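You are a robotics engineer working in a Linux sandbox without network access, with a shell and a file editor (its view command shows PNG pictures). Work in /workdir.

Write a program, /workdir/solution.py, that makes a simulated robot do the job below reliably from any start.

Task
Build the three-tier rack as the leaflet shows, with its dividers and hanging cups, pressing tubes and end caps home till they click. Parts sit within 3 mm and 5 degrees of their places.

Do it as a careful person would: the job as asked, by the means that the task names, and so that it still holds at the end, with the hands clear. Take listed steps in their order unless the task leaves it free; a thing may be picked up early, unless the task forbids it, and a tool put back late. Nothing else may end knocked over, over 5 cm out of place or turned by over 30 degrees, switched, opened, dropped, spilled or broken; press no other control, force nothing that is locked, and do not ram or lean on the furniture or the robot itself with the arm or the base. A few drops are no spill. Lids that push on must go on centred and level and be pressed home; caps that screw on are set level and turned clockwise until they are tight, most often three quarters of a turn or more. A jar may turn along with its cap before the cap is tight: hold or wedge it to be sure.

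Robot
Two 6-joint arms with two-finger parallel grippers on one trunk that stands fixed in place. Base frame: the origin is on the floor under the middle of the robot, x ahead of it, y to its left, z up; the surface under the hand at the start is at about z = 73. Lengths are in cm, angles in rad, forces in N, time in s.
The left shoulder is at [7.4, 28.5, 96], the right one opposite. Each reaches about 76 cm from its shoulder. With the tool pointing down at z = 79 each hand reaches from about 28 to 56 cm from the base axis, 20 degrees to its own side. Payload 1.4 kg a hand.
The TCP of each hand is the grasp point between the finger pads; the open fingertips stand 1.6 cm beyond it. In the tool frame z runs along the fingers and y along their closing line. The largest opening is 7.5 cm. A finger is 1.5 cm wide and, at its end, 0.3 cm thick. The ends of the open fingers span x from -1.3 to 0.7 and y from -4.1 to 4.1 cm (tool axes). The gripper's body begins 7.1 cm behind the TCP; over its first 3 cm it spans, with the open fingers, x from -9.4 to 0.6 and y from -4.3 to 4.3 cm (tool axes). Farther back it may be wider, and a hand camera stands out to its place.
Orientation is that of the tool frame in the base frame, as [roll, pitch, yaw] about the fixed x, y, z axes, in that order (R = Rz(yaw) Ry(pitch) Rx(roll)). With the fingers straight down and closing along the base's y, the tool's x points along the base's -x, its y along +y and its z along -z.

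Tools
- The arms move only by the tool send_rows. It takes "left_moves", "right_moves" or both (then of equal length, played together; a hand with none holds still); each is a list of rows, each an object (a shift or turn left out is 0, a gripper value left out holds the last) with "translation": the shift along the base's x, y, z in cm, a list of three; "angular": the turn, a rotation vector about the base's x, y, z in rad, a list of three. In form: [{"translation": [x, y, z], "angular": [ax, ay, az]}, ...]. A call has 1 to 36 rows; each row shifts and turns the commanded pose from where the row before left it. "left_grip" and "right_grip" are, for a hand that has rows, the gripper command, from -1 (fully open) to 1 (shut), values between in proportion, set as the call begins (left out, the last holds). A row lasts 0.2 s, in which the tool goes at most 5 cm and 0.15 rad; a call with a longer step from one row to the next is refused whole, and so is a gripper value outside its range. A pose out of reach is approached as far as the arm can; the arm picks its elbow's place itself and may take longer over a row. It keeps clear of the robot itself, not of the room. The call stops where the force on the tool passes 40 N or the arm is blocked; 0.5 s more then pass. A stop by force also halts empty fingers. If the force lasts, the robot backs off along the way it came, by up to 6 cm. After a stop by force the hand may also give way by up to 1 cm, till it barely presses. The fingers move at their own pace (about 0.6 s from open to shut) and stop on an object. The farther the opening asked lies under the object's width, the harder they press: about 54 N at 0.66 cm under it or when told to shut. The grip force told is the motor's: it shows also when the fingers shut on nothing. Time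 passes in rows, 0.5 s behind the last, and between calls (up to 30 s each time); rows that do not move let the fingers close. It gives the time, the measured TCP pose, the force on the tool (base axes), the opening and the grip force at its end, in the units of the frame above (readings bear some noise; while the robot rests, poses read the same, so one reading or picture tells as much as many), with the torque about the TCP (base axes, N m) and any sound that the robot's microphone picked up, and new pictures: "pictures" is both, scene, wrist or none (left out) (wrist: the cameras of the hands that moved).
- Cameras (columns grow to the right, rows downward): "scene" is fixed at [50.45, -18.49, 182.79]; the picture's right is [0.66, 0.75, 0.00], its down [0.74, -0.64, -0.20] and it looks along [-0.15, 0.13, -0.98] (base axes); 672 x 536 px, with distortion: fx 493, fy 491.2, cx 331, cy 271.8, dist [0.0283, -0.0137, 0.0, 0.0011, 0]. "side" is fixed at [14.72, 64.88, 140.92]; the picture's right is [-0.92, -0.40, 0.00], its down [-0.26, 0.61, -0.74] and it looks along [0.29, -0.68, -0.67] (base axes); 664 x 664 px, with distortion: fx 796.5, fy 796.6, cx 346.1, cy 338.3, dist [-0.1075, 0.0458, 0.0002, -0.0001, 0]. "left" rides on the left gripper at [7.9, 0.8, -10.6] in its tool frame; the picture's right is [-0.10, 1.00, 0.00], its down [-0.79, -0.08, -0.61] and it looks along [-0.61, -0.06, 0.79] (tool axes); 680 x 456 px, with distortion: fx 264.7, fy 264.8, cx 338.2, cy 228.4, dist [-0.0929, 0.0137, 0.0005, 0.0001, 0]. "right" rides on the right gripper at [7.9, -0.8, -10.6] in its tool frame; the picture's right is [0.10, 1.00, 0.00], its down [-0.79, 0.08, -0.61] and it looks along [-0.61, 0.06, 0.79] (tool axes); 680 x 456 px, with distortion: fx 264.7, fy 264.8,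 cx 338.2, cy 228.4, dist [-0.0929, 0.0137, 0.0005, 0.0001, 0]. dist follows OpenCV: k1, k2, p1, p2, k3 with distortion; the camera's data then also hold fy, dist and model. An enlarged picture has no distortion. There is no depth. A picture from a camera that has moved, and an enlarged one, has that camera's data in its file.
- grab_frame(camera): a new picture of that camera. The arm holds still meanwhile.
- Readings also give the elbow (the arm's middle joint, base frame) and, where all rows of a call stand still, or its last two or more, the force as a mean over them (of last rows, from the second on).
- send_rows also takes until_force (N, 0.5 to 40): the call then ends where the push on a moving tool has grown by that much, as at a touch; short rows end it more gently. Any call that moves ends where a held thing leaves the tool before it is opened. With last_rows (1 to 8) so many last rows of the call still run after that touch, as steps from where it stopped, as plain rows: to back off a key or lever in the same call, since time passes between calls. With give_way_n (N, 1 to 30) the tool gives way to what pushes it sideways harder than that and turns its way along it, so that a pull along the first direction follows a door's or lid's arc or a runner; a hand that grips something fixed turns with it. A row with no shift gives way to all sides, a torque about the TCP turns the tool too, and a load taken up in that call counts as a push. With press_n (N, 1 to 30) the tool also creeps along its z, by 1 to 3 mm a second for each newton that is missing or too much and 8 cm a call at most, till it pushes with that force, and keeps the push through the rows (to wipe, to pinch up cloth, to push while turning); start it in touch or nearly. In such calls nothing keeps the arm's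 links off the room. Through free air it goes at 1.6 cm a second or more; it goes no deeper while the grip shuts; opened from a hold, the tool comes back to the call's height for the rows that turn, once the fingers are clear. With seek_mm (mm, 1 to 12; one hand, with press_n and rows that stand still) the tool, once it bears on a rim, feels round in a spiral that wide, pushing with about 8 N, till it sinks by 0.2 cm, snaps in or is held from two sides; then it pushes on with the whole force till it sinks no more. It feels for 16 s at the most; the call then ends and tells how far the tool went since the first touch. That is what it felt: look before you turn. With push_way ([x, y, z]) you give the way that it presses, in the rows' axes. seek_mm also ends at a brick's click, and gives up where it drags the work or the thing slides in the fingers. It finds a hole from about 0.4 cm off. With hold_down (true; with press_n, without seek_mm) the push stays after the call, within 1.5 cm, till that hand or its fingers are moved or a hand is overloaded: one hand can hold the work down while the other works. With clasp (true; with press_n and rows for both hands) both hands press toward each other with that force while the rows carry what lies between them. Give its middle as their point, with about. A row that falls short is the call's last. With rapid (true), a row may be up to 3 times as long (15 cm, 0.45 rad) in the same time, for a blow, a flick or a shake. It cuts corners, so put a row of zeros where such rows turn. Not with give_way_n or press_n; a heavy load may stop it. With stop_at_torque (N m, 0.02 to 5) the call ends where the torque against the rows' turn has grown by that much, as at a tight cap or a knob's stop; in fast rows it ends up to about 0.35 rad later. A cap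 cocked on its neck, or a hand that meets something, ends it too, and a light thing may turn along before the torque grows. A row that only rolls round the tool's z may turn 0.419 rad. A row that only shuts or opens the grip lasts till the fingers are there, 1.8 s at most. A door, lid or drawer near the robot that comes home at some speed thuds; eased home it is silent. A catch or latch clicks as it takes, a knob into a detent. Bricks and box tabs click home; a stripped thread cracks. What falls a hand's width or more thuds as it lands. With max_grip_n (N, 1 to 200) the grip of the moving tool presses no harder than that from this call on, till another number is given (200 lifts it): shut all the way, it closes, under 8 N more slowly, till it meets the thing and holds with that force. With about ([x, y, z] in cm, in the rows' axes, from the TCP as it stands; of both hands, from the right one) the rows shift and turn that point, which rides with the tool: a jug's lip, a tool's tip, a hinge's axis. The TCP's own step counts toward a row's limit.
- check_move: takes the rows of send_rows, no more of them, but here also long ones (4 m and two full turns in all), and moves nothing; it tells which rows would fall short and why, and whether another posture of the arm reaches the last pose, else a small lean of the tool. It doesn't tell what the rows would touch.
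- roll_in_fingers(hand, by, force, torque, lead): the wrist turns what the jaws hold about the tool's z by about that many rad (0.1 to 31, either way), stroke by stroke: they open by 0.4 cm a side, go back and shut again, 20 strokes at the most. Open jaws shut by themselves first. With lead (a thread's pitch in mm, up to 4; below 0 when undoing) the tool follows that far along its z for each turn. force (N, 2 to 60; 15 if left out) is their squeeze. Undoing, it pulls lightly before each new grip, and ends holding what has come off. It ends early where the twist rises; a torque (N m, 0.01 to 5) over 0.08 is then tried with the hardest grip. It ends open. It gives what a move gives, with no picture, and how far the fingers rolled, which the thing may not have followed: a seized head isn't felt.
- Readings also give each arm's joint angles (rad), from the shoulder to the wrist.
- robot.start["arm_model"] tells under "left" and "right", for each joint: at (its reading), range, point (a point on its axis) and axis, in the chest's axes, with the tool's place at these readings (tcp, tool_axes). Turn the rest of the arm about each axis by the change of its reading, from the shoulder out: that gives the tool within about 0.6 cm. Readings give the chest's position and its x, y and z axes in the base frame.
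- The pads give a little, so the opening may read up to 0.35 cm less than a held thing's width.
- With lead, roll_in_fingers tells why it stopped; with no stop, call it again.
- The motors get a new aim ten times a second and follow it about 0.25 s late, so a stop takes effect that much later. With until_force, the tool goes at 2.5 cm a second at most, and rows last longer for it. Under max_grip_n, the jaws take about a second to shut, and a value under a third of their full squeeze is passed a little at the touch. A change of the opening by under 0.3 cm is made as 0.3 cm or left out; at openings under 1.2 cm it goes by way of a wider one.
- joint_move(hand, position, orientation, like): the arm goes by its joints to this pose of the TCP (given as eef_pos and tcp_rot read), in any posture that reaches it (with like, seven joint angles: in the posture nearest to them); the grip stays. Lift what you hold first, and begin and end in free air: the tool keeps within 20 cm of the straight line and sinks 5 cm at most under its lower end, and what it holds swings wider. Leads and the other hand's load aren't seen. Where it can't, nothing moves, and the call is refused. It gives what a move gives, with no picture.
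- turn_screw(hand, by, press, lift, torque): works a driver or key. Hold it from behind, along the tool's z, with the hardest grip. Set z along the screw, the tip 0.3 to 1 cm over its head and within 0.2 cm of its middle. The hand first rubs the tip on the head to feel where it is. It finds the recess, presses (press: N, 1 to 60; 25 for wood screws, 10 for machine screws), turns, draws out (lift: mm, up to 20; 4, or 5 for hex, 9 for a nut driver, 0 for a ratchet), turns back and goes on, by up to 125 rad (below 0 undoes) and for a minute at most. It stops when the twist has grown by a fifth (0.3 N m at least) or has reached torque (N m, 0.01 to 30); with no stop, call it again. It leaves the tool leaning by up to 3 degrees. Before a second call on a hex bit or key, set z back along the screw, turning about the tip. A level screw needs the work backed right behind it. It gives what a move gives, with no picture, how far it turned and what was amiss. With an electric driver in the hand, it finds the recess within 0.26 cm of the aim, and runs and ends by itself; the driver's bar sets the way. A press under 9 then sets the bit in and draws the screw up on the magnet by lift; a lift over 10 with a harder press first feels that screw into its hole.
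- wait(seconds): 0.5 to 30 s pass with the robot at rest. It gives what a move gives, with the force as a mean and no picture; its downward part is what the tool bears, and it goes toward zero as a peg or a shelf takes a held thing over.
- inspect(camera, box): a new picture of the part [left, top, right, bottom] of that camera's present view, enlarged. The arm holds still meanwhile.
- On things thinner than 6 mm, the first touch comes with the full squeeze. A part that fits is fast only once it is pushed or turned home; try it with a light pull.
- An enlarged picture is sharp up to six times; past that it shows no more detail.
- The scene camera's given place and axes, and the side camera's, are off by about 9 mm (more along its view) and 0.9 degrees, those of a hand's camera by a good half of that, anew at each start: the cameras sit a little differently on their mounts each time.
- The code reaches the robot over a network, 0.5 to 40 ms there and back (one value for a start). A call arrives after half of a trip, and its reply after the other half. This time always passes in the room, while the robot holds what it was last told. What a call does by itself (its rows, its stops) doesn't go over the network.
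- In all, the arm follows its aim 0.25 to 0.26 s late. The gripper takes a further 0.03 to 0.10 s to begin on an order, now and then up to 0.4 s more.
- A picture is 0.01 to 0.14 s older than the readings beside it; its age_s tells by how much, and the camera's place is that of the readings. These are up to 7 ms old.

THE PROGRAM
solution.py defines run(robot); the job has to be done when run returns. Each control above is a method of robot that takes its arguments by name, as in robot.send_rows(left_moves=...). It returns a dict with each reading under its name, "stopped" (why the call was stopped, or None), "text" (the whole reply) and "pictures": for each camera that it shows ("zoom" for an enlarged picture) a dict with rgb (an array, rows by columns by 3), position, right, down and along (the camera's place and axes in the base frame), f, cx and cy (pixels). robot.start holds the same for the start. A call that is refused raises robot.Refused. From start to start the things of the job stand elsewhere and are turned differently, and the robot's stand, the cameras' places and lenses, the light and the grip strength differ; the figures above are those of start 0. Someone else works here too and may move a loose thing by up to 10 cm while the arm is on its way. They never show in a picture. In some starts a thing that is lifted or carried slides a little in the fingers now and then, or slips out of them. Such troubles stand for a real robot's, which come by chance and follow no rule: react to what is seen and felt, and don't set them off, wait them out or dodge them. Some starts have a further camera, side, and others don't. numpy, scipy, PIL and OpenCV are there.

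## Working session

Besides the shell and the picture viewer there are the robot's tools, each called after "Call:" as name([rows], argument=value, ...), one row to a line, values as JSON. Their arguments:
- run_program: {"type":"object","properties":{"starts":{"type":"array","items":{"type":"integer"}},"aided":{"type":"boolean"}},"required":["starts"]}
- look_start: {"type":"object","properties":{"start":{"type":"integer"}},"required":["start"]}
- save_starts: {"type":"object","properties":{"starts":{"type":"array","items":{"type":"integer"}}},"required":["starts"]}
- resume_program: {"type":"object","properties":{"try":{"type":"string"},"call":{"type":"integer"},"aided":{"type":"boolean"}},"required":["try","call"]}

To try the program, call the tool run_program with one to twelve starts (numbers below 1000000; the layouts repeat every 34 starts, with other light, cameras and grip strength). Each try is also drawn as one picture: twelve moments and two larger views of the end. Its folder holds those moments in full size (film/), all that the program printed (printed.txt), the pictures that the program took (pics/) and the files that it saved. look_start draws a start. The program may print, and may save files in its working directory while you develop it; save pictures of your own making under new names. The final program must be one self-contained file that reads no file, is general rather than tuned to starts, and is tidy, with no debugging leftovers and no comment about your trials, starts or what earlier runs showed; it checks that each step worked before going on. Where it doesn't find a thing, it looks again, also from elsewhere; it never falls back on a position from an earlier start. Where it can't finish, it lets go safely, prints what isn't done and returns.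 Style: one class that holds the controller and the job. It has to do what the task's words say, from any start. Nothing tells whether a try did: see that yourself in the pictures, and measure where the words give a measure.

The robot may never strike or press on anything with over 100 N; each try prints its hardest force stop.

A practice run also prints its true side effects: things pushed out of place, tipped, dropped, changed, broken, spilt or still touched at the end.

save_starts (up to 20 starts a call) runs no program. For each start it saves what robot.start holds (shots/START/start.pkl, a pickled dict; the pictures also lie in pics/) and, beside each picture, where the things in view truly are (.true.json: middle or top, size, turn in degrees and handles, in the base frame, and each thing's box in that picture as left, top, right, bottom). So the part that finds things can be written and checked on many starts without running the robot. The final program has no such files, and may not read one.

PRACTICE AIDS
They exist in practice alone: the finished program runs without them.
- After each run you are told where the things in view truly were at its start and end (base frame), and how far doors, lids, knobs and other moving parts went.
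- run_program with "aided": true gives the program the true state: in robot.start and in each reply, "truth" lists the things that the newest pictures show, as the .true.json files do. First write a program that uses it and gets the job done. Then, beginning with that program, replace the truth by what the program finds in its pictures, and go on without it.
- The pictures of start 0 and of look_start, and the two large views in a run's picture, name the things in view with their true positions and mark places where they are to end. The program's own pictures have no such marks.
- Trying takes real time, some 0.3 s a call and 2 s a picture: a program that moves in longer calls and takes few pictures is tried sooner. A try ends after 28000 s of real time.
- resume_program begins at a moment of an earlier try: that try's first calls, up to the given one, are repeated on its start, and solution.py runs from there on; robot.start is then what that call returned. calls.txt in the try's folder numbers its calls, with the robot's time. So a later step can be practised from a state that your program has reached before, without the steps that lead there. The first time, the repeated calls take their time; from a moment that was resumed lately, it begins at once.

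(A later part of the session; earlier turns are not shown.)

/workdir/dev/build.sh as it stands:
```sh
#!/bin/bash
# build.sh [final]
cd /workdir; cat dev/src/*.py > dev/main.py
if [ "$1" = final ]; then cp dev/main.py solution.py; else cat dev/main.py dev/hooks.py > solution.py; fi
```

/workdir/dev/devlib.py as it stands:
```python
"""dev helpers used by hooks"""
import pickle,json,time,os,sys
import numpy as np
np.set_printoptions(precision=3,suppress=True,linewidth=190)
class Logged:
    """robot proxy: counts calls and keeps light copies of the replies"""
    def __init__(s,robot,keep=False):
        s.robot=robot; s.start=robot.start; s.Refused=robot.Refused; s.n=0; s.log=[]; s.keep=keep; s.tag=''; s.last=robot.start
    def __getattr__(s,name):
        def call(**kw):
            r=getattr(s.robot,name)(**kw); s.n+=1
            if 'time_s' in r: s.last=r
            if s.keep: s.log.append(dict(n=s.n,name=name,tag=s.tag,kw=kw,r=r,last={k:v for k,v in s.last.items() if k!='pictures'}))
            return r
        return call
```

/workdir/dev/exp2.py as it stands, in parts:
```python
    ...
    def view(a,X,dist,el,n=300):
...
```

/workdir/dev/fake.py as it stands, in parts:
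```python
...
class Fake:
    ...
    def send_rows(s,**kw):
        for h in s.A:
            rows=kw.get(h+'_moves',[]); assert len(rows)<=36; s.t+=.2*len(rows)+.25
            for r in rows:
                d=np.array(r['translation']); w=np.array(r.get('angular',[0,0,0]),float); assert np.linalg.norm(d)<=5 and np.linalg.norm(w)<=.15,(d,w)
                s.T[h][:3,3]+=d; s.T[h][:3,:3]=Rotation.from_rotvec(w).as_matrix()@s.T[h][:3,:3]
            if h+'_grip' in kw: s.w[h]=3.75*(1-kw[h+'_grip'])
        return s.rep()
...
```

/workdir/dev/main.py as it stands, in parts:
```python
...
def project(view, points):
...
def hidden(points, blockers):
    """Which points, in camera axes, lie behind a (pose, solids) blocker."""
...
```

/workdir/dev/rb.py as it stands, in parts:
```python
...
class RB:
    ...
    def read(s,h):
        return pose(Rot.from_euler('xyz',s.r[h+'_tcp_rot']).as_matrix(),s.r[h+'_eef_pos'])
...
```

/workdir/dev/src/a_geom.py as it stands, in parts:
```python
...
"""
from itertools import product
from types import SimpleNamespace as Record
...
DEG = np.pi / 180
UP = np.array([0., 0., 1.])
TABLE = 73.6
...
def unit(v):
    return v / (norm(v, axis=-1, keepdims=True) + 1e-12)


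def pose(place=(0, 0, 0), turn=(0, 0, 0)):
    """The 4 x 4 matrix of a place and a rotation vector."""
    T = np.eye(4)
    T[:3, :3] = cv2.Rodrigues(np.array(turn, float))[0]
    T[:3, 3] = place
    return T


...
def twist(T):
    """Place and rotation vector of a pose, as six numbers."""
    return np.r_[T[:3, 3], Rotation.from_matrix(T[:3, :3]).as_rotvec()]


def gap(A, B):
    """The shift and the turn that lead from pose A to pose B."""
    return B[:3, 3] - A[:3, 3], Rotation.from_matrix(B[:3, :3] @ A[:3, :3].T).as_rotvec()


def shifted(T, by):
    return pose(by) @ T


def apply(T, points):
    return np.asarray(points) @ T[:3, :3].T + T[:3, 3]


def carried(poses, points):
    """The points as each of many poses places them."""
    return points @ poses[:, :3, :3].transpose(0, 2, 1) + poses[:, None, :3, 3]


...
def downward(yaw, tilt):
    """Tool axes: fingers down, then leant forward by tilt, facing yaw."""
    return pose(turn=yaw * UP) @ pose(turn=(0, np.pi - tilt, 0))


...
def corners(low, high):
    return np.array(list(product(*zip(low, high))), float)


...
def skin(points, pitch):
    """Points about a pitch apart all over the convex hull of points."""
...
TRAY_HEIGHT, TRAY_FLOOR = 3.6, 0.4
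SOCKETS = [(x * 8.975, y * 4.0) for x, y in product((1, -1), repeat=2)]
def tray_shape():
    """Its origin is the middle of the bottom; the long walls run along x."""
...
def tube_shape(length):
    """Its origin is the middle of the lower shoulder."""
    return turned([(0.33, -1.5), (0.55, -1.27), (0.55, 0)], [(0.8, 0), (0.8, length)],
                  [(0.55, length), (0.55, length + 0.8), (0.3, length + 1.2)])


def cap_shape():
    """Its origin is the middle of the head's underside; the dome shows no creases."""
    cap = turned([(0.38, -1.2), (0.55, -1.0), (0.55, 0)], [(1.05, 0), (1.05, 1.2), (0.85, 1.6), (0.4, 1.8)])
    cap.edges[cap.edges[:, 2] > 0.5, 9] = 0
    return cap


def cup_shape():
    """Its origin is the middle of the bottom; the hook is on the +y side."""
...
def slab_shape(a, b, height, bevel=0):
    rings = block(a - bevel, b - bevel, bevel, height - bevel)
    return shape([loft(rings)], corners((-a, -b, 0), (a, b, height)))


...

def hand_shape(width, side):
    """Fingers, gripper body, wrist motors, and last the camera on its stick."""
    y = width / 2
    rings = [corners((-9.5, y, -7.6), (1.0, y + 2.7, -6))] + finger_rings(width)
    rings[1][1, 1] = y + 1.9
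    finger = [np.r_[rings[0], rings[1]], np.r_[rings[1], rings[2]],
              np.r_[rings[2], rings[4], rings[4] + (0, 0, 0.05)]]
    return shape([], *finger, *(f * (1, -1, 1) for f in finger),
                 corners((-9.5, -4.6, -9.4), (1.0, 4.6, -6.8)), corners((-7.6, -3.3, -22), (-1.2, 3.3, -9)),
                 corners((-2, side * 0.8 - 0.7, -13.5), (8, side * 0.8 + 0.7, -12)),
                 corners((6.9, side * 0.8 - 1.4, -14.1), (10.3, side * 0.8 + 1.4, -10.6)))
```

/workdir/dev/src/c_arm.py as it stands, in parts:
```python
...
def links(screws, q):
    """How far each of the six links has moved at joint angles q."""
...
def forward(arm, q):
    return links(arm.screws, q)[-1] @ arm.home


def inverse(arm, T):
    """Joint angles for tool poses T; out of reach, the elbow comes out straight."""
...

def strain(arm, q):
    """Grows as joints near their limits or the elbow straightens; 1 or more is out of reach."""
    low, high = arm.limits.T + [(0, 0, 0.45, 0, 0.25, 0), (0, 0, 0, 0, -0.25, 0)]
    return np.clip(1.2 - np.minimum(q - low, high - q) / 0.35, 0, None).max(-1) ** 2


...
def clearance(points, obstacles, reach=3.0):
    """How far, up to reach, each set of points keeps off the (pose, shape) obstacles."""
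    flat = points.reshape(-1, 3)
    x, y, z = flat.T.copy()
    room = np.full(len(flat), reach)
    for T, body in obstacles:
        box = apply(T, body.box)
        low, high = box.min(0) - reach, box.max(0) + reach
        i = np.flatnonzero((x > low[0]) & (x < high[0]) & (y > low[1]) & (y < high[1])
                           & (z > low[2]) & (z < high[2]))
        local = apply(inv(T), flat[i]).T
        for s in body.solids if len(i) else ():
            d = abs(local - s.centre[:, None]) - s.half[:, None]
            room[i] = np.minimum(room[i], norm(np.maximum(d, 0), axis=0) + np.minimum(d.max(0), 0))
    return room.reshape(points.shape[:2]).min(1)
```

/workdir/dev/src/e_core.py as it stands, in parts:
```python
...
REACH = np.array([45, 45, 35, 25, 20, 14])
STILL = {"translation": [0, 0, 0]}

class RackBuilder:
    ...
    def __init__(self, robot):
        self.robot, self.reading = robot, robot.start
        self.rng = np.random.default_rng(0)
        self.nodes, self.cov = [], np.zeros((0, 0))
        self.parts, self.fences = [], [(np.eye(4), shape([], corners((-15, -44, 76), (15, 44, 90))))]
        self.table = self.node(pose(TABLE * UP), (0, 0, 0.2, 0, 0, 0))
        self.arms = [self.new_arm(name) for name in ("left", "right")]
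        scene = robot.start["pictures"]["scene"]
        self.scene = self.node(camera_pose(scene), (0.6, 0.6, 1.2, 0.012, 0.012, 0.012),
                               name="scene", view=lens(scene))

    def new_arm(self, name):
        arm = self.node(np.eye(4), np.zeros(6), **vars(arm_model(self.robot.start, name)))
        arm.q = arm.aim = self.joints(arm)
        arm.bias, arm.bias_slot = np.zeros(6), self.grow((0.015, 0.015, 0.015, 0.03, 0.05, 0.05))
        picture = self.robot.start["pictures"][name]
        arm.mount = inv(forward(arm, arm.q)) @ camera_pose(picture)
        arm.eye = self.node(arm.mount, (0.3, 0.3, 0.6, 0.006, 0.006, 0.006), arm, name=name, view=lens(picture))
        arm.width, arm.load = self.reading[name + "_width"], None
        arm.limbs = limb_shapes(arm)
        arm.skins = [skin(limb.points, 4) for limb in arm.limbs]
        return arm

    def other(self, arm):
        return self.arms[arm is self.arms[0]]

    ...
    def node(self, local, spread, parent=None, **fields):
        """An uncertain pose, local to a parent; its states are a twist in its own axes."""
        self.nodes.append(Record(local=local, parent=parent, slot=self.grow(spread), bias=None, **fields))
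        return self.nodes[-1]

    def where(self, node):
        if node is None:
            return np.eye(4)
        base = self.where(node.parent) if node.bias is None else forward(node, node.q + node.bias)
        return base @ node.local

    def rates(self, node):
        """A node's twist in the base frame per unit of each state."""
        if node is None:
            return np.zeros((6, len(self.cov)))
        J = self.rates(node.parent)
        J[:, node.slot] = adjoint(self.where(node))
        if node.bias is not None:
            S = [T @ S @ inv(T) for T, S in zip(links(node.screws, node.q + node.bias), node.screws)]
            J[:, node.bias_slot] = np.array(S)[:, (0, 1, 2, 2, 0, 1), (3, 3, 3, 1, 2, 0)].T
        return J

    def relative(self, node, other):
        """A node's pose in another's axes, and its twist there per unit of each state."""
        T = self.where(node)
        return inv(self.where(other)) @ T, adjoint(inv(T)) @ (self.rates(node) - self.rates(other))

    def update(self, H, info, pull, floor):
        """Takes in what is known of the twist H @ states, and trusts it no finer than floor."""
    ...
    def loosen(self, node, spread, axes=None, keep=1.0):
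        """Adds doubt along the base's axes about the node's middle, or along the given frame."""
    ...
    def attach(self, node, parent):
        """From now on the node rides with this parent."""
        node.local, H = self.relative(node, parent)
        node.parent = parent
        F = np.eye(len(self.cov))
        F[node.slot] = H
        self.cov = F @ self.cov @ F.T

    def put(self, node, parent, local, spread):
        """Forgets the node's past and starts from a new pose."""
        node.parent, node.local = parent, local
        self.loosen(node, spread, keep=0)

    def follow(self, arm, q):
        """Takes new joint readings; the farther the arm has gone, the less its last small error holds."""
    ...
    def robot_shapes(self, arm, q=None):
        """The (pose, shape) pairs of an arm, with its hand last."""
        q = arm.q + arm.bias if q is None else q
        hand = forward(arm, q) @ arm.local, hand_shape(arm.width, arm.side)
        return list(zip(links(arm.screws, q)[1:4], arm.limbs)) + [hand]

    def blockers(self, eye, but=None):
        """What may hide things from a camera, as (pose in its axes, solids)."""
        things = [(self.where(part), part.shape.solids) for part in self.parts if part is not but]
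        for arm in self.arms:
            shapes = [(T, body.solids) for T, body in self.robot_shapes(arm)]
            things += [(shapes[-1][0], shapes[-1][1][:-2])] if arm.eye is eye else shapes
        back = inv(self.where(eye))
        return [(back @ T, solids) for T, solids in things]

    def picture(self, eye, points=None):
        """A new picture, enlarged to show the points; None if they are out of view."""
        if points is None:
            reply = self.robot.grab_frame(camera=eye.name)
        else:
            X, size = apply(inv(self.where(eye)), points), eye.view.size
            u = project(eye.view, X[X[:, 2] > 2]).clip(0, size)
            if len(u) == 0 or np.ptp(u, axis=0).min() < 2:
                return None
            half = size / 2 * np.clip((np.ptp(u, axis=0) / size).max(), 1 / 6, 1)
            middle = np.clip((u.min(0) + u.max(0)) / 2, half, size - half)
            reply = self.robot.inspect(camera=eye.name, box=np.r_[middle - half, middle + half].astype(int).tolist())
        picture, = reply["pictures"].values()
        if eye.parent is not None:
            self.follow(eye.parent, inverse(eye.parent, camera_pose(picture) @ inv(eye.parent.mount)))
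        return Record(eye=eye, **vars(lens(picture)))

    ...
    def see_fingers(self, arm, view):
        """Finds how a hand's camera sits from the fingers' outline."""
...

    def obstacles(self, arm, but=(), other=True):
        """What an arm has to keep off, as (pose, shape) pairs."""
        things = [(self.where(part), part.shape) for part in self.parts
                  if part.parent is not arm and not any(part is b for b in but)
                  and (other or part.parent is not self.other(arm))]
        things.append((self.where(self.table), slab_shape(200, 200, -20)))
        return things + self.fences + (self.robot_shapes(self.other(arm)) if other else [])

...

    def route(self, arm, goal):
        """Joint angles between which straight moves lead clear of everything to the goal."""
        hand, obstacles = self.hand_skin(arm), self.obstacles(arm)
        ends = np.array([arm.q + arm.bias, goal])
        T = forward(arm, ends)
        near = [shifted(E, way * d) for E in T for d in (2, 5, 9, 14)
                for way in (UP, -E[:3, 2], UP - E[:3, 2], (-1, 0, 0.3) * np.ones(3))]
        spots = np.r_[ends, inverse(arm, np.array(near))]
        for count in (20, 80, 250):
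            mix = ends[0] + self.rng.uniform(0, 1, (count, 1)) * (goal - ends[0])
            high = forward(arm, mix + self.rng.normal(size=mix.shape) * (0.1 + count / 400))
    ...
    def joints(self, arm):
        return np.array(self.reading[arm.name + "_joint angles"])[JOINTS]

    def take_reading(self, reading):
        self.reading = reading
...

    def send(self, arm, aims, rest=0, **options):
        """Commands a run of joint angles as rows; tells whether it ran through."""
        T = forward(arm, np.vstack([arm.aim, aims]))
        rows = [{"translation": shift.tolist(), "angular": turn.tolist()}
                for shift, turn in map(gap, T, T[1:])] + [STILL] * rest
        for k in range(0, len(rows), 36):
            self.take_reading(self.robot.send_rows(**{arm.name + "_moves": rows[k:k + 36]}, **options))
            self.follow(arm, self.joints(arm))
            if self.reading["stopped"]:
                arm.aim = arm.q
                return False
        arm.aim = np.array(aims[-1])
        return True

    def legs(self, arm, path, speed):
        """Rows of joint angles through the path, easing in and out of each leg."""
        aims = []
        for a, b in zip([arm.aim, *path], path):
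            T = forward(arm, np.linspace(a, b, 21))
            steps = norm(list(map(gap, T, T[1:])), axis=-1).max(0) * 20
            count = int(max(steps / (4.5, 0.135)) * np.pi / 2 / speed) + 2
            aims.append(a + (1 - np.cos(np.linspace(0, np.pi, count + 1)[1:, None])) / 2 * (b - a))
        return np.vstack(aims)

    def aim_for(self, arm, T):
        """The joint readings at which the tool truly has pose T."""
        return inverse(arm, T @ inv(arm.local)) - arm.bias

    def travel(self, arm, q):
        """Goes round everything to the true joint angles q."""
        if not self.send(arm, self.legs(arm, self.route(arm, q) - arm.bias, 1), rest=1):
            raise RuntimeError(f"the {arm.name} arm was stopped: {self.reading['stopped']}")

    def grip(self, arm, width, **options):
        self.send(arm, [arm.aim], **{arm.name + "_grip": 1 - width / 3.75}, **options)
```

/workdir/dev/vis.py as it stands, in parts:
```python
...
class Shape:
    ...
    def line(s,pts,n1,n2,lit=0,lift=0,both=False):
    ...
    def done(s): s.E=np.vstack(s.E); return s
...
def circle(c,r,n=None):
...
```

```bash
cd /workdir
cat > dev/src/d_parts.py <<'E'


# ---------------------------------------------------------------- the kit

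def grasps(places, yaws, tilts, width, deep=0.3, cost=0.0, turn=(0, 0, 0)):
    """(tool pose, width, cost) for each place, which lies deep beyond the TCP."""
    return [(pose(place, np.multiply(turn, DEG)) @ downward(yaw * DEG, tilt * DEG) @ pose((0, 0, -deep)), width, cost)
            for place, yaw, tilt in product(places, yaws, tilts)]


def kind(body, turns, holds, depth, way, force):
    """A kind of part.

    turns are the poses in which it looks the same, and holds its grasps. It
    goes into its seat by depth, through the poses of way, and clicks at less
    than force if that is not zero.
    """
    tools, widths, costs = map(np.array, zip(*holds))
    return dict(shape=body, skin=skin(body.points, 1.0), turns=np.array(turns), depth=depth, way=way, force=force,
                grasps=Record(tools=tools, widths=widths, costs=costs))


def spins(count):
    return [pose(turn=UP * 2 * np.pi * k / count) for k in range(count)]


def raised(*heights):
    return [pose(height * UP) for height in heights]


def tray_kind(ribs):
    tilts = range(-20, 51, 10)
    holds = grasps([(7.875, 0, 2.7)], (90, -90), tilts, 0.25)
    if len(ribs) == 2:
        holds += grasps([(-0.5, 5.375, 2.7)], [0], tilts, 0.25) + grasps([(0.5, 5.375, 2.7)], [180], tilts, 0.25)
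    return kind(tray_shape(), spins(2), holds, 1.2, raised(1.8, 0.3), 0)


def tube_kind(length):
    holds = grasps([(0, 0, length - 2)], [0], range(-60, 91, 10), 1.6)
    holds += grasps([(0, 0, length - 2), (0, 0, length / 2)], [0], range(-90, 91, 10), 1.6, 1.05, 1.0)
    return kind(tube_shape(length), spins(24), holds, 1.5, raised(2.0, 0.6), 32)


def cap_kind():
    holds = []
    for tilt in range(-50, 91, 10):
        low = 0.6 * np.cos(tilt * DEG) + 0.6 * abs(np.sin(tilt * DEG))
        holds += grasps([(0, 0, 0.3 + low)], [0], [tilt], 2.1, 1.0)
    return kind(cap_shape(), spins(24), holds, 1.2, raised(1.7, 0.4), 32)


def divider_kind():
    holds = grasps([(0, 0, 3)], [90], range(-30, 61, 10), 0.4)
    way = [pose((0, 0, 3.7)), pose((0, 0, 2.2)), pose((0, 0, 0.3))]
    return kind(slab_shape(0.2, 5.15, 4, 0.03), spins(2), holds, 3.2, way, 0)


def cup_kind():
    tilts = range(-30, 61, 10)
    holds = grasps([(0, -0.4, 3.3)], (90, -90), tilts, 5.0)
    way = [pose((0, -0.15, 2.1)), pose((0, 0, 1.0)), pose((0, 0.05, 0.3))]
    return kind(cup_shape(), spins(1), holds, 1.6, way, 0)


def holder_kind(a, height):
    body = slab_shape(a, 9.2, height)
    return dict(shape=body)


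def kit():
    return {"cream tray": tray_kind((-2.7, 2.7)), "green tray": tray_kind([0]), "pink tray": tray_kind([0]),
            "white tube": tube_kind(10), "blue tube": tube_kind(7.5), "cap": cap_kind(),
            "divider": divider_kind(), "cup": cup_kind(),
            "holder": holder_kind(2.2, 1.8), "divider holder": holder_kind(2.5, 1.6)}
E
python - <<'E'
p='/workdir/dev/src/a_geom.py'; s=open(p).read()
s=s.replace("from itertools import product","from functools import cache\nfrom itertools import product")
s=s.replace("def hand_shape(width, side):","@cache\ndef hand_shape(width, side):")
s+='''

@cache
def hand_skin(side):
    """Points on the shut hand, and how each moves as the fingers open."""
    points = [skin(s.points, pitch) for s, pitch in zip(hand_shape(0, side).solids, (2, 1.2, 0.6) * 2 + (2.5, 3, 2, 2))]
    opening = np.repeat([0.5] * 3 + [-0.5] * 3 + [0] * 4, list(map(len, points)))
    return np.vstack(points), opening[:, None] * (0, 1, 0)
'''
open(p,'w').write(s)
p='/workdir/dev/src/c_arm.py'; s=open(p).read()
s=s.replace('"""How far, up to reach, each set of points keeps off the (pose, shape) obstacles."""','"""How far, up to reach, each point keeps off the (pose, shape) obstacles."""')
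s=s.replace("return room.reshape(points.shape[:2]).min(1)","return room.reshape(points.shape[:-1])")
s=s.replace('''def strain(''','''def joint_rates(arm, q):
    """The tool's twist about the base's origin per unit of each joint angle."""
    S = [T @ S @ inv(T) for T, S in zip(links(arm.screws, q), arm.screws)]
    return np.array(S)[:, (0, 1, 2, 2, 0, 1), (3, 3, 3, 1, 2, 0)].T


def strain(''')
open(p,'w').write(s)
p='/workdir/dev/src/e_core.py'; s=open(p).read()
s=s.replace('''            S = [T @ S @ inv(T) for T, S in zip(links(node.screws, node.q + node.bias), node.screws)]
            J[:, node.bias_slot] = np.array(S)[:, (0, 1, 2, 2, 0, 1), (3, 3, 3, 1, 2, 0)].T
''','''            J[:, node.bias_slot] = joint_rates(node, node.q + node.bias)
''')
s=s.replace("hand_shape(arm.width, arm.side)","hand_shape(round(arm.width, 1), arm.side)")
s=s.replace('''STILL = {"translation": [0, 0, 0]}''','''STIFFNESS = np.array([8000, 8000, 8000, 1000, 1000, 1000])
STILL = {"translation": [0, 0, 0]}
OPEN, PLAY, BACK, LIFT = 7.5, 2.0, 6.0, 4.0''')
s=s.replace('''        self.parts, self.fences = [], [(np.eye(4), shape([], corners((-15, -44, 76), (15, 44, 90))))]
        self.table = self.node(pose(TABLE * UP), (0, 0, 0.2, 0, 0, 0))
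''','''        self.kit, self.parts = kit(), []
        self.fences = [(np.eye(4), shape([], corners((-15, -44, 76), (15, 44, 90))))]
        self.table = self.node(pose(TABLE * UP), (0, 0, 0.2, 0, 0, 0),
                               shape=shape([], corners((-200, -200, -20), (200, 200, 0))))
''')
s=s.replace("arm.q = arm.aim = self.joints(arm)","arm.q = arm.aim = self.joints(arm)\n        arm.sag = np.zeros(6)")
s=s.replace('''    def other(self, arm):''','''    def new_part(self, name, parent, local, spread):
        part = self.node(local, np.zeros(6), parent, name=name, done=False, **self.kit[name])
        self.loosen(part, spread)
        self.parts.append(part)
        return part

    def other(self, arm):''')
s=s.replace('''    def put(self, node, parent, local, spread):
        """Forgets the node's past and starts from a new pose."""
        node.parent, node.local = parent, local
        self.loosen(node, spread, keep=0)''','''    def put(self, node, parent, local, spread, axes=None):
        """Forgets the node's past and starts from a new pose."""
        node.parent, node.local = parent, local
        self.loosen(node, spread, axes, keep=0)''')
s=s.replace('''        things = [(self.where(part), part.shape.solids) for part in self.parts if part is not but]
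''','''        things = [(self.where(part), part.shape.solids) for part in self.parts if part is not but]
        things.append((self.fences[0][0], self.fences[0][1].solids))
''')
s=s.replace('''            half = size / 2 * np.clip((np.ptp(u, axis=0) / size).max(), 1 / 6, 1)
''','''            least = max(1 / 6, 0.028 * eye.view.f[0] / X[:, 2].mean())
            half = size / 2 * min(max(*np.ptp(u, axis=0) / size, least), 1)
''')
a=s.index("    def obstacles("); b=s.index("    def route(")
s=s[:a]+'''    def obstacles(self, arm, but=None, other=True):
        """What an arm has to keep off, as (pose, shape) pairs."""
        things = [(self.where(part), part.shape) for part in self.parts + [self.table]
                  if part.parent is not arm and part is not but]
        return things + self.fences + (self.robot_shapes(self.other(arm)) if other else [])

    def bulk(self, arm):
        """Points on the hand and on its load, in tool axes."""
        points, opening = hand_skin(arm.side)
        load = [apply(arm.load.local, arm.load.skin)] if arm.load else []
        return np.vstack([points + opening * arm.width] + load)

    def room(self, arm, q, hand, obstacles, margin=0.0):
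        """The clearance of an arm at each of the true joint angles q.

        With margin, a point loses that share of its distance from the fingertips.
        """
        moved = links(arm.screws, q)
        upper = arm.skins[0][arm.skins[0][:, 2] > arm.points[1, 2] + 8]
        tools = moved[5] @ arm.home
        points = [carried(T, p) for T, p in zip(moved[1:4], [upper] + arm.skins[1:])]
        points = np.concatenate(points + [carried(tools, hand)], 1)
        room = clearance(points, obstacles)
        if margin:
            room -= margin * np.clip(norm(points - tools[:, None, :3, 3], axis=-1) - 2.5, 0, 15)
        return room.min(1)

'''+s[b:]
s=s.replace("hand, obstacles = self.hand_skin(arm), self.obstacles(arm)","hand, obstacles = self.bulk(arm), self.obstacles(arm)")
a=s.index("    def send(");
s=s[:a]+'''    def send(self, arm, aims, rest=0, **options):
        """Commands a run of joint angles as rows."""
        T = forward(arm, np.vstack([arm.aim, aims]))
        rows = [{"translation": shift.tolist(), "angular": turn.tolist()}
                for shift, turn in map(gap, T, T[1:])] + [STILL] * rest
        for k in range(0, len(rows), 36):
            self.take_reading(self.robot.send_rows(**{arm.name + "_moves": rows[k:k + 36]}, **options))
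            self.follow(arm, self.joints(arm))
            if self.reading["stopped"]:
                arm.aim = arm.q
                raise RuntimeError(f"the {arm.name} arm was stopped: {self.reading['stopped']}")
        arm.aim = np.array(aims[-1])

    def legs(self, arm, path, speed=1.0):
        """Rows of joint angles through the path, easing in and out of each leg."""
        aims = []
        for a, b in zip([arm.aim, *path], path):
            T = forward(arm, np.linspace(a, b, 21))
            steps = norm(list(map(gap, T, T[1:])), axis=-1).max(0) * 20
            count = int(max(steps / (4.5, 0.135)) * np.pi / 2 / speed) + 2
            aims.append(a + (1 - np.cos(np.linspace(0, np.pi, count + 1)[1:, None])) / 2 * (b - a))
        return np.vstack(aims)

    def aim_for(self, arm, T):
        """The joint readings at which the tool truly has pose T."""
        return inverse(arm, T @ inv(arm.local)) - arm.bias

    def travel(self, arm, T):
        """Goes round everything to the tool pose T; an idle arm in the way makes room."""
        q, other = inverse(arm, T), self.other(arm)
        if other.load is None and self.room(arm, q[None], self.bulk(arm), self.robot_shapes(other))[0] < 2.9:
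            self.park(other)
        try:
            path = self.route(arm, q)
        except RuntimeError:
            if other.load is not None or not self.park(other):
                raise
            path = self.route(arm, q)
        arm.sag = np.zeros(6)
        self.send(arm, self.legs(arm, path - arm.bias), rest=1)

    def park(self, arm):
        """Takes an arm aside; tells whether it had to move."""
        q = inverse(arm, shifted(downward(1.15 * arm.side, 0.35), (20, 60 * arm.side, 102)))
        if abs(q - arm.bias - arm.q).max() < 0.1:
            return False
        self.send(arm, self.legs(arm, self.route(arm, q) - arm.bias), rest=1)
        return True

    def glide(self, arm, *poses, pace=1.0):
        """Goes straight through tool poses; tells how far the tool ends from the last."""
        path = [forward(arm, arm.aim - arm.sag + arm.bias) @ arm.local]
        for T in poses:
            start, (shift, turn) = path[-1], gap(path[-1], T)
            count = int(max(norm(shift), 15 * norm(turn)) / pace) + 1
            path += [shifted(pose(turn=turn * t) @ shifted(start, -start[:3, 3]), start[:3, 3] + shift * t)
                     for t in np.linspace(0, 1, count + 1)[1:]]
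        aims = self.aim_for(arm, np.array(path[1:]))
        if strain(arm, aims + arm.bias).max() > 1.35:
            raise RuntimeError(f"the {arm.name} arm does not reach that far")
        self.send(arm, aims + arm.sag, rest=1)
        return gap(poses[-1], self.where(arm))[0]

    def trim(self, arm):
        """From now on, aims beyond the goal by what the joints now fall short."""
        arm.sag = np.clip(arm.aim - arm.q, -0.03, 0.03)

    def push(self, arm, T, point, force):
        """Strains the soft joints so that the tool, held at pose T, exerts a force at a point."""
        q = self.aim_for(arm, T)
        torque = joint_rates(arm, q + arm.bias).T @ np.r_[force, np.cross(point, force)]
        self.send(arm, self.legs(arm, [q + torque / STIFFNESS], 0.7), rest=1)

    def grip(self, arm, width):
        self.send(arm, [arm.aim], **{arm.name + "_grip": 1 - min(width, OPEN) / 3.75})
'''
open(p,'w').write(s)
E
cat > dev/src/f_job.py <<'E'

    # ------------------------------------------------------------ choosing grasps and views

    def effort(self, arm, tools, widths, obstacles):
        """How awkward each tool pose is to come to and to leave; infinite where it can't be done."""
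        poses = np.stack([tools, tools @ pose((0, 0, -BACK)), shifted(tools, (LIFT + 1) * UP)])
        q = inverse(arm, poses.reshape(-1, 4, 4)).reshape(3, -1, 6)
        worst = strain(arm, q).max(0)
        cost = np.where((worst < 1) & (abs(q - q[0]).max((0, 2)) < 1), 2 * worst, np.inf)
        points, opening = hand_skin(arm.side)
        for angles in q[:2]:
            good = np.flatnonzero(cost < np.inf)
            for i in np.array_split(good, len(good) // 200 + 1) if len(good) else ():
                hand = points + opening * np.minimum(widths[i] + PLAY, OPEN)[:, None, None]
                room = self.room(arm, angles[i], hand, obstacles, 0.07)
                cost[i] += np.where(room > 0, np.exp(-room.clip(0) / 0.5), np.inf)
        return cost

    def options(self, arm, part, P, holds, press=False, extra=()):
        """For each grasp, the effort and the tool pose with which the arm best holds a part at pose P."""
        tools = P @ part.turns[:, None] @ holds.tools
        widths = np.tile(holds.widths, len(tools))
        obstacles = self.obstacles(arm, part, other=False) + list(extra)
        cost = self.effort(arm, tools.reshape(-1, 4, 4), widths, obstacles).reshape(len(tools), -1)
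        if press:
            q = inverse(arm, tools.reshape(-1, 4, 4))
            cost += norm((links(arm.screws, q)[2] @ np.r_[arm.points[3], 1] - P[:, 3])[:, :2], axis=1).reshape(cost.shape) / 15
        best = cost.argmin(0), np.arange(cost.shape[1])
        return cost[best], tools[best]

    def watch(self, arm, points, busy=()):
        """Takes a hand's camera to where it sees the points, clear of the busy shapes."""
        middle, count = points.mean(0), 400
        bearing = np.arctan2(*(middle - arm.points[0])[1::-1])
        tools = np.array([downward(yaw, tilt) @ pose(turn=(lean, 0, 0)) for yaw, tilt, lean in
                          self.rng.uniform((bearing - 1.5, -0.3, -0.3), (bearing + 1.5, 0.9, 0.3), (count, 3))])
        sight = self.rng.uniform(20, 32, (count, 1)) * (tools[:, :3, :3] @ unit(np.array([-0.35, 0, 1])))
        tools[:, :3, 3] = middle - sight - tools[:, :3, :3] @ arm.mount[:3, 3]
        tools = np.r_[[self.where(arm)], tools]
        q, obstacles = inverse(arm, tools), self.obstacles(arm) + list(busy)
        good = np.flatnonzero(strain(arm, q) < 0.7)[:80]
        good = good[self.room(arm, q[good], self.bulk(arm), obstacles) > 2.9]
        things = self.obstacles(self.other(arm), other=False) + self.robot_shapes(self.other(arm))
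        across = unit(np.cross(middle - self.where(self.other(arm).eye)[:3, 3], UP))
        scores = []
        for i in good:
            back = inv(tools[i] @ arm.eye.local)
            X = apply(back, points)
            seen = (abs(project(arm.eye.view, X) / arm.eye.view.size - 0.5) < 0.45).all(1) & (X[:, 2] > 5)
            own = tools[i], hand_shape(OPEN, arm.side)
            seen &= ~hidden(X, [(back @ T, body.solids[:8]) for T, body in [own]]
                            + [(back @ T, body.solids) for T, body in things])
            scores.append(seen.mean() + 0.25 * abs(across @ unit(middle - inv(back)[:3, 3]))
                          - norm(X.mean(0)) / 100 + 0.15 * (i == 0))
        for i in good[np.argsort(scores)[::-1][:3]]:
            try:
                if i:
                    self.send(arm, self.legs(arm, self.route(arm, q[i]) - arm.bias), rest=1)
                return True
            except RuntimeError:
                continue
        return False

    # ------------------------------------------------------------ handling

    def pick(self, arm, part, tool, width):
        """Takes a part with the tool pose given in the part's axes."""
        self.grip(arm, width + PLAY)
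        self.travel(arm, self.where(part) @ tool @ pose((0, 0, -BACK)))
        for back in (2.5, 0):
            self.loosen(part, (0.1, 0.1, 0.02, 0.003, 0.003, 0.01))
            if not self.look(arm.eye, part)[0] and back:
                raise RuntimeError(f"the {part.name} is not where it was")
            miss = self.glide(arm, self.where(part) @ tool @ pose((0, 0, -back)))
            self.trim(arm)
        if norm(miss) > 0.6:
            raise RuntimeError(f"the fingers do not get to the {part.name}")
        self.grip(arm, 0)
        if not max(width - 0.4, 0.08) < arm.width < width + 0.3:
            raise RuntimeError(f"the fingers missed the {part.name}")
        self.put(part, arm, inv(tool), (0.25, 0.06, 0.25, 0.015, 0.04, 0.015), self.where(arm))
        arm.load = part
        self.glide(arm, shifted(self.where(arm), LIFT * UP))
        self.look(arm.eye, part)

    def held(self, arm):
        """The grasp that a hand has on its load."""
        return Record(tools=inv(arm.load.local)[None], widths=np.array([arm.width]), costs=np.zeros(1))

    def line_up(self, arm, base, seat):
        """Brings the load over its seat, and looks at both from two sides."""
        part, other = arm.load, self.other(arm)

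        def tool(way):
            return self.where(base) @ seat @ way @ inv(part.local)

        self.travel(arm, shifted(tool(part.way[0]), 2.5 * UP))
        mates = [p for p in self.parts if p is base or p.parent is base and p.done and p.name.endswith("tube")]
        lowest = part.skin[part.skin[:, 2] < part.skin[:, 2].min() + 2.5]
        points = apply(self.where(base) @ seat @ part.way[0], lowest[self.rng.permutation(len(lowest))[:40]])
        busy = [shape for T in (tool(np.eye(4)), tool(np.eye(4)) @ pose((0, 0, -BACK)))
                for shape in self.robot_shapes(arm, inverse(arm, T))]
        if other.width < OPEN - 0.5:
            self.grip(other, OPEN)
        self.watch(other, points, busy)
        self.loosen(part, (0.15, 0.03, 0.15, 0.005, 0.04, 0.005), self.where(arm))
        for _ in range(3):
            seen = np.array([self.look(eye, *mates, part) for eye in (arm.eye, other.eye)]).any(0)
            if not (seen[-1] and seen[:-1].any()):
                raise RuntimeError(f"the {part.name} or its seat does not show")
            if norm(gap(tool(part.way[0]), self.where(arm))[0]) < 0.4:
                break
            self.glide(arm, tool(part.way[0]), pace=0.6)
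            self.trim(arm)
        return tool

    def insert(self, arm, base, seat):
        """Sets the load into its seat and presses it home."""
        part = arm.load
        tool = self.line_up(arm, base, seat)
        miss = self.glide(arm, *map(tool, part.way), pace=0.3)
        if miss[2] > 0.45:
            self.glide(arm, shifted(tool(part.way[0]), UP))
            raise RuntimeError(f"the {part.name} does not go in")
        arm.sag = np.zeros(6)
        point = (self.where(base) @ seat)[:3, 3]
        way = unit(0.08 * unit((self.where(base)[:3, 3] - point) * (1, 1, 0)) * (part.force > 0) - UP)
        for force in np.arange(4, part.force + 5, 4):
            height = max(gap(tool(np.eye(4)), self.where(arm))[0][2], 0)
            self.push(arm, tool(pose(height * UP)), point, force * way)
            if self.clicked():
                break
        self.push(arm, tool(np.eye(4)), point, 0 * UP)
        self.release(arm, base)

    def clicked(self):
        return "click" in self.reading["text"]

    def release(self, arm, base):
        """Opens the fingers and draws them back."""
        part = arm.load
        self.attach(part, base)
        self.loosen(part, (0.1, 0.1, 0.1, 0.02, 0.02, 0.02))
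        arm.load = None
        self.grip(arm, arm.width + PLAY)
        self.glide(arm, self.where(arm) @ pose((0, 0, -BACK)))

    def set_down(self, arm, spot):
        """Stands the load on the table."""
        part = arm.load
        self.travel(arm, shifted(spot @ inv(part.local), 3 * UP))
        self.look(arm.eye, part)
        self.glide(arm, shifted(spot @ inv(part.local), UP))
        self.trim(arm)
        self.glide(arm, shifted(spot @ inv(part.local), -0.2 * UP), pace=0.3)
        self.release(arm, self.table)
        self.put(part, self.table, inv(self.where(self.table)) @ spot, (0.4, 0.4, 0.01, 0.002, 0.002, 0.04))
        self.look(arm.eye, part)

    def fetch(self, part, goal):
        """Picks a part so that it can be brought to the goal; gives the arm and the goal turned to suit."""
        plans = []
        for arm in self.arms:
            taking, tools = self.options(arm, part, self.where(part), part.grasps)
            if taking.min() < np.inf:
                total = taking + self.options(arm, part, goal, part.grasps, part.force > 0)[0] + part.grasps.costs
                plans.append((total.min(), arm, tools[total.argmin()], part.grasps.widths[total.argmin()]))
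        cost, arm, tool, width = min(plans, key=lambda plan: plan[0], default=(np.inf,) * 4)
        if cost == np.inf:
            raise RuntimeError(f"no grasp takes the {part.name} to its place")
        self.pick(arm, part, inv(self.where(part)) @ tool, width)
        cost, tools = self.options(arm, part, goal, self.held(arm), part.force > 0)
        return arm, tools[0] @ part.local

    def install(self, part, base, seat):
        arm, goal = self.fetch(part, self.where(base) @ seat)
        seat = inv(self.where(base)) @ goal
        self.insert(arm, base, seat)
        for eye in (arm.eye, self.other(arm).eye):
            self.look(eye, base, part)
        shift, turn = gap(seat, part.local)
        self.note("seated", part.name, shift, turn)
        part.done = True

    # ------------------------------------------------------------ the job

    def named(self, name):
        return [part for part in self.parts if part.name == name and not part.done]

    def choose_site(self):
        """Where the rack stands free of the other parts and both arms reach its top."""
        trays = np.array([self.where(part)[:3, 3] for part in self.parts if part.name.endswith("tray")])
        cream, = self.named("cream tray")
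        nearest = max(np.sort(trays[:, 0])[:2].mean(), 34)
        sites = np.array([pose((x, y, self.where(self.table)[2, 3]), yaw * DEG * UP) for x, y, yaw in
                          product(nearest + np.arange(0, 9), np.arange(-16, 17), range(70, 131, 10))])
        others = [(self.where(part), part.shape) for part in self.parts if part.name not in ("cream tray", "cup")]
        cups = [(self.where(part), part.shape) for part in self.named("cup")]
        rim = carried(sites, skin(cream.shape.points, 2))
        sockets = carried(sites, np.c_[SOCKETS, np.zeros(4)])[..., :2]
        far = [norm(sockets - arm.points[0, :2], axis=-1).max(1) - ease for arm, ease in zip(self.arms, (2, 0))]
        cost = np.max(far, 0) + 5 * (4 - clearance(rim, others, 4).min(1)) + 1.5 * (clearance(rim, cups, 5).min(1) < 5)
        return sites[(cost + 3 * abs(sites[:, 0, 0])).argmin()]

    def build(self):
        cream, = self.named("cream tray")
        arm, spot = self.fetch(cream, self.choose_site())
        self.set_down(arm, spot)
        cream.done, base = True, cream
        for ribs, post, length, tray in (((-2.7, 2.7), "white tube", 10, "green tray"),
                                         ([0], "blue tube", 7.5, "pink tray"), ([0], "cap", 0, None)):
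            for x in ribs:
                self.install(self.named("divider")[0], base, pose((x, 0, TRAY_FLOOR)))
            reach = self.arms[post != "white tube"].points[0]
            for x, y in sorted(SOCKETS, key=lambda s: -norm(apply(self.where(base), (*s, 0)) - reach)):
                self.install(self.named(post)[0], base, pose((x, y, TRAY_HEIGHT)))
            if tray:
                part, = self.named(tray)
                self.install(part, base, pose((0, 0, TRAY_HEIGHT + length)))
                base = part
        wall = pose(turn=np.pi * UP * (self.where(base)[0, 1] < 0))
        for x in (-4, 4):
            self.install(self.named("cup")[0], base, wall @ pose((x, -7.25, TRAY_HEIGHT - 4.6)))
        for arm in self.arms:
            self.park(arm)
E
cat > dev/hooks.py <<'E'


import sys; sys.path.insert(0,'/workdir/dev')
from devlib import *
import devhooks
def run(robot): devhooks.run(robot,globals())
E
cat > dev/devhooks.py <<'E'
"""dev: logging subclass and truth-based start"""
import os,json,time,pickle,traceback,numpy as np,cv2
from devlib import Logged
def run(robot,G):
    globals().update({k:v for k,v in G.items() if not k.startswith('__') and k!='run'})
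    R=Logged(robot); out=open('log.txt','w',buffering=1); FAKE=hasattr(robot,'rep'); os.makedirs('ov',exist_ok=True)
    def L(*a): print('%4d %5.0f'%(R.n,R.last['time_s']),*[np.round(x,3) if isinstance(x,(float,np.ndarray)) else x for x in a],file=out)
    class Dev(RackBuilder):
        def note(s,*a): L(*a)
        def fit(s,view,part,*a,**k):
            f=super().fit(view,part,*a,**k)
            if f is None: L('   fit',view.eye.name,part.name,None); return f
            x=twist(inv(s.relative(part,view.eye)[0])@f.T)
            L('   fit',view.eye.name,part.name,'n',len(f.found),'q %.2f s %.1f blur %.1f'%(f.quality,f.surprise,f.blur),x)
            if not hasattr(view,'ov'): view.ov=(255*(view.rgb[...,::-1]/255.)**.75).astype(np.uint8)
            for p,ok in zip(project(view,apply(f.T,f.line.points)),f.found): cv2.circle(view.ov,tuple(np.round(p*8).astype(int)),6,(0,255,0) if ok else (0,0,255),-1,cv2.LINE_AA,3)
            cv2.imwrite('ov/%04d.jpg'%R.n,view.ov,[1,80]); return f
        def look(s,eye,*parts,**k):
            return [True]*len(parts) if FAKE else super().look(eye,*parts,**k)
        def glide(s,arm,*p,**k):
            m=super().glide(arm,*p,**k); L('  glide',arm.name,'miss',m,'F',np.round(s.reading[arm.name+'_wrist_force']),'dq',np.round(1e3*(arm.aim-arm.q))); return m
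        def push(s,arm,T,point,force):
            super().push(arm,T,point,force); r=s.reading
            L('  push',norm(force),'at',gap(T,s.where(arm))[0],'z',s.where(arm)[2,3],'F',np.round(r[arm.name+'_wrist_force']),{k:r[k] for k in r if k not in robot.start and 'mean' not in k and 'allow' not in k})
        def grip(s,arm,w):
            super().grip(arm,w)
            if FAKE and w==0: robot.w[arm.name]=arm.width=s.want
            L('  grip',arm.name,w,'->',arm.width,s.reading[arm.name+'_gripper_force'])
        def pick(s,arm,part,tool,width):
            T=s.where(part)@tool; s.want=width; L('PICK',part.name,arm.name,T[:3,3],'z',T[:3,2],'strain',float(strain(arm,inverse(arm,T)))); super().pick(arm,part,tool,width)
        def insert(s,arm,base,seat):
            T=s.where(base)@seat@inv(arm.load.local); L('INSERT',arm.load.name,arm.name,T[:3,3],'z',T[:3,2],'strain',float(strain(arm,inverse(arm,T)))); super().insert(arm,base,seat)
        def send(s,arm,*a,**k):
            try: super().send(arm,*a,**k)
            finally:
                t=s.reading['text']
                for l in t.split('\n'):
                    if not l.startswith(('time_s','left','right','chest')) and l: L('  TEXT',l[:200])
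    B=Dev(R); n=int(os.getcwd().split('start')[-1].split('_')[0])%34
    things=json.load(open(f'/workdir/shots/{n}/pics/000_scene.true.json'))['things']
    rest=(.15,.15,.01,.002,.002,.02)
    w=np.array([t['centre'] for t in things if 'white' in t['name']]); yaw=[t['yaw'] for t in things if 'white' in t['name']][0]
    W=pose((*w.mean(0)[:2],0),(np.radians(yaw+90))*UP)
    for t in things:
        k=t['name'].split(); name=k[0]+' tray' if k[1]=='rack' else 'cup' if k[-1]=='cup' else None
        if name: B.new_part(name,B.table,pose((*t['centre'][:2],0),np.radians(t['yaw'])*UP)@pose(-B.kit[name]['shape'].centre*(1,1,0)),rest)
    for name,h,off,z,t in (('divider','divider holder',(-10.5,0,0),.6,np.pi/2),('white tube','holder',(0,0,0),1.8,0),('blue tube','holder',(0,-58,0),1.8,0),('cap','holder',(-10.5,-58,0),1.8,0)):
        H=B.new_part(h,B.table,W@pose(off),rest)
        for y in ((-6.9,-2.3,2.3,6.9) if off[1]==0 else (6.9,2.3,-2.3,-6.9)): B.new_part(name,H,pose((0,y,z),t*UP),(.05,.05,.02,.005,.005,.005))
    B.fences+=[(pose((W[0,3]+4.5,W[1,3]-28,TABLE),(0,30*DEG,0)),shape([],corners((0,-70,0),(20,70,31)))),(pose((W[0,3],W[1,3]+19,TABLE)),shape([],corners((-30,0,0),(20,40,10))))]
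    try:
        if not FAKE:
            for a in B.arms: B.see_fingers(a,B.picture(a.eye))
        for a in B.arms[::-1]: B.park(a)
        for p in B.parts:
            if 'tray' in p.name: B.look(B.scene,p,margin=4)
        for a in B.arms:
            for nm in ('cream tray','green tray' if a.side>0 else 'pink tray'):
                p,=B.named(nm)
                for k in range(1):
                    B.watch(a,apply(B.where(p),p.skin[::20])); B.look(a.eye,p,margin=4)
        L('site',twist(B.choose_site()))
        B.build(); print('done')
    except Exception as e:
        L(traceback.format_exc()); print('ERR',str(e)[:100])
    L('cpu',time.process_time())
E
dev/build.sh; for s in 0 2 3; do python dev/fake.py $s; done; grep -E "PICK|INSERT|site|Error" /tmp/fake_start2/log.txt
```

```text
ERR no grasp takes the green tray to its place
cpu 2.430889368057251 sim 269.4000000000001
ERR no grasp takes the cup to its place
cpu 8.17509651184082 sim 795.6000000000003
ERR no grasp takes the divider to its place
cpu 7.5108723640441895 sim 567.6000000000006
   7    30 site [41.5   -7.    73.6    0.     0.     1.222]
   7    30 PICK cream tray right [ 48.979 -16.092  76.6  ] z [ 0.  0. -1.] strain 0.0
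  18    49 PICK divider left [55.397 11.1   77.482] z [ 0.342 -0.    -0.94 ] strain 0.0
  24    61 INSERT divider left [40.48  -9.502 77.282] z [ 0.321 -0.117 -0.94 ] strain 0.0
  34    88 PICK divider left [55.27  15.7   77.393] z [ 0.766 -0.    -0.643] strain 0.0
  40    98 INSERT divider left [42.208 -4.384 77.193] z [ 0.72  -0.262 -0.643] strain 0.0
  47   111 PICK white tube left [65.778 11.041 83.593] z [ 0.74   0.198 -0.643] strain 0.0
  53   121 INSERT white tube left [ 41.96  -16.782  85.393] z [ 0.763 -0.067 -0.643] strain 0.0
  69   154 PICK white tube left [65.778 15.641 83.593] z [ 0.74   0.198 -0.643] strain 0.0
  75   165 INSERT white tube left [ 34.803 -13.877  85.393] z [-0.439 -0.628 -0.643] strain 0.0
  91   201 PICK white tube left [65.807 20.3   83.63 ] z [ 0.643  0.    -0.766] strain 0.0
  97   213 INSERT white tube left [48.154 -0.016 85.43 ] z [ 0.583  0.272 -0.766] strain 0.0
 112   238 PICK white tube left [65.807 24.9   83.63 ] z [ 0.643  0.    -0.766] strain 0.0
 118   249 INSERT white tube left [40.877  2.983 85.43 ] z [-0.22  -0.604 -0.766] strain 0.0
 134   278 PICK green tray left [41.307 25.875 76.53 ] z [ 0.643  0.    -0.766] strain 0.0
 140   290 INSERT green tray left [44.012  0.466 90.13 ] z [ 0.604 -0.22  -0.766] strain 0.0
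 149   317 PICK divider left [55.27  20.3   77.393] z [ 0.766 -0.    -0.643] strain 0.0
 155   326 INSERT divider left [41.283 -6.922 90.793] z [ 0.72  -0.262 -0.643] strain 0.0
 164   356 PICK blue tube right [ 65.833 -33.004  81.13 ] z [ 0.557 -0.321 -0.766] strain 0.0
 170   368 INSERT blue tube right [48.262 -0.116 96.53 ] z [ 0.22   0.604 -0.766] strain 0.0
 189   411 PICK blue tube right [ 65.833 -37.604  81.13 ] z [ 0.557 -0.321 -0.766] strain 0.0
 195   422 INSERT blue tube right [40.618  2.818 96.53 ] z [ 0.64  -0.056 -0.766] strain 0.0
 212   462 PICK blue tube right [ 65.833 -42.204  81.13 ] z [ 0.557 -0.321 -0.766] strain 0.0
 218   474 INSERT blue tube right [ 42.03  -16.692  96.53 ] z [ 0.527 -0.369 -0.766] strain 0.0
 233   498 PICK blue tube right [ 65.814 -46.85   81.13 ] z [ 0.621 -0.166 -0.766] strain 0.0
 239   509 INSERT blue tube right [ 34.49 -14.    96.53] z [ 0.604 -0.22  -0.766] strain 0.0
 254   534 PICK pink tray right [ 41.307 -47.875  76.53 ] z [ 0.643  0.    -0.766] strain 0.0
 260   546 INSERT pink tray right [ 38.625 -14.335 101.23 ] z [ 0.604 -0.22  -0.766] strain 0.0
 267   561 PICK divider left [55.27  24.9   77.393] z [ 0.766 -0.    -0.643] strain 0.0
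 273   572 INSERT divider left [ 41.284  -6.916 101.896] z [ 0.72  -0.262 -0.643] strain 0.0
 283   601 PICK cap right [ 54.734 -33.1    77.188] z [ 0.766  0.    -0.643] strain 0.0
 289   611 INSERT cap right [ 47.889  -0.556 103.691] z [ 0.439  0.628 -0.643] strain 0.0
 308   653 PICK cap right [ 55.334 -37.079  77.311] z [ 0.166 -0.621 -0.766] strain 0.0
 315   668 INSERT cap right [ 40.591   2.203 103.814] z [ 0.22   0.604 -0.766] strain 0.0
 333   711 PICK cap right [ 55.5   -41.657  77.311] z [-0.    -0.643 -0.766] strain 0.0
 340   727 INSERT cap right [ 41.549 -16.74  103.814] z [ 0.64  -0.056 -0.766] strain 0.0
 355   755 PICK cap right [ 55.5   -46.257  77.311] z [-0.    -0.643 -0.766] strain 0.0
 361   767 INSERT cap right [ 34.303 -14.587 103.814] z [ 0.369  0.527 -0.766] strain 0.0
    raise RuntimeError(f"no grasp takes the {part.name} to its place")
RuntimeError: no grasp takes the cup to its place
```

```bash
cd /workdir; for s in 4 6 7 9 10 11 16 17 18 19 22 23 26 28 29 32; do echo $s $(python dev/fake.py $s) $(grep site /tmp/fake_start$s/log.txt | head -1| cut -c12-) $(grep -c INSERT /tmp/fake_start$s/log.txt); done
```

```text
4 ERR no grasp takes the pink tray to its place cpu 4.825050354003906 sim 537.5000000000007 site [36. -2. 73.6 0. 0. 1.396] 12
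6 ERR no grasp takes the pink tray to its place cpu 8.127936363220215 sim 536.8000000000003 site [34. 1. 73.6 0. 0. 2.269] 12
7 ERR no grasp takes the divider to its place cpu 13.234147787094116 sim 584.1000000000006 site [34. 1. 73.6 0. 0. 2.269] 13
9 ERR no grasp takes the divider to its place cpu 1.206101655960083 sim 50.30000000000001 site [34. 1. 73.6 0. 0. 2.269] 0
10 ERR no grasp takes the pink tray to its place cpu 14.737836837768555 sim 541.2000000000004 site [34. 1. 73.6 0. 0. 2.269] 12
11 ERR no grasp takes the pink tray to its place cpu 8.117751836776733 sim 559.2000000000005 site [34. 1. 73.6 0. 0. 2.269] 12
16 ERR no grasp takes the cup to its place cpu 8.372419595718384 sim 753.1999999999991 site [37.85 -1. 73.6 0. 0. 1.571] 18
17 ERR no grasp takes the divider to its place cpu 24.627366304397583 sim 616.8000000000009 site [34. -2. 73.6 0. 0. 2.269] 13
18 ERR no grasp takes the cup to its place cpu 9.906628847122192 sim 770.8999999999992 site [34. -1. 73.6 0. 0. 1.571] 18
19 ERR no grasp takes the divider to its place cpu 8.765285015106201 sim 594.9000000000009 site [34. 1. 73.6 0. 0. 2.269] 13
22 ERR no grasp takes the divider to its place cpu 10.120287418365479 sim 575.1000000000001 site [34. 1. 73.6 0. 0. 2.269] 13
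23 ERR no grasp takes the pink tray to its place cpu 7.414241075515747 sim 519.2000000000004 site [34. 1. 73.6 0. 0. 2.269] 12
26 ERR no grasp takes the pink tray to its place cpu 6.472662925720215 sim 545.2000000000006 site [34. 1. 73.6 0. 0. 2.269] 12
28 ERR no grasp takes the pink tray to its place cpu 6.587219953536987 sim 504.39999999999986 site [34. 5. 73.6 0. 0. 2.269] 12
29 ERR no grasp takes the cup to its place cpu 6.675987482070923 sim 808.6999999999999 site [34. -7. 73.6 0. 0. 1.571] 18
32 ERR no grasp takes the pink tray to its place cpu 6.837272882461548 sim 469.9999999999998 site [34. 4. 73.6 0. 0. 2.269] 12
```

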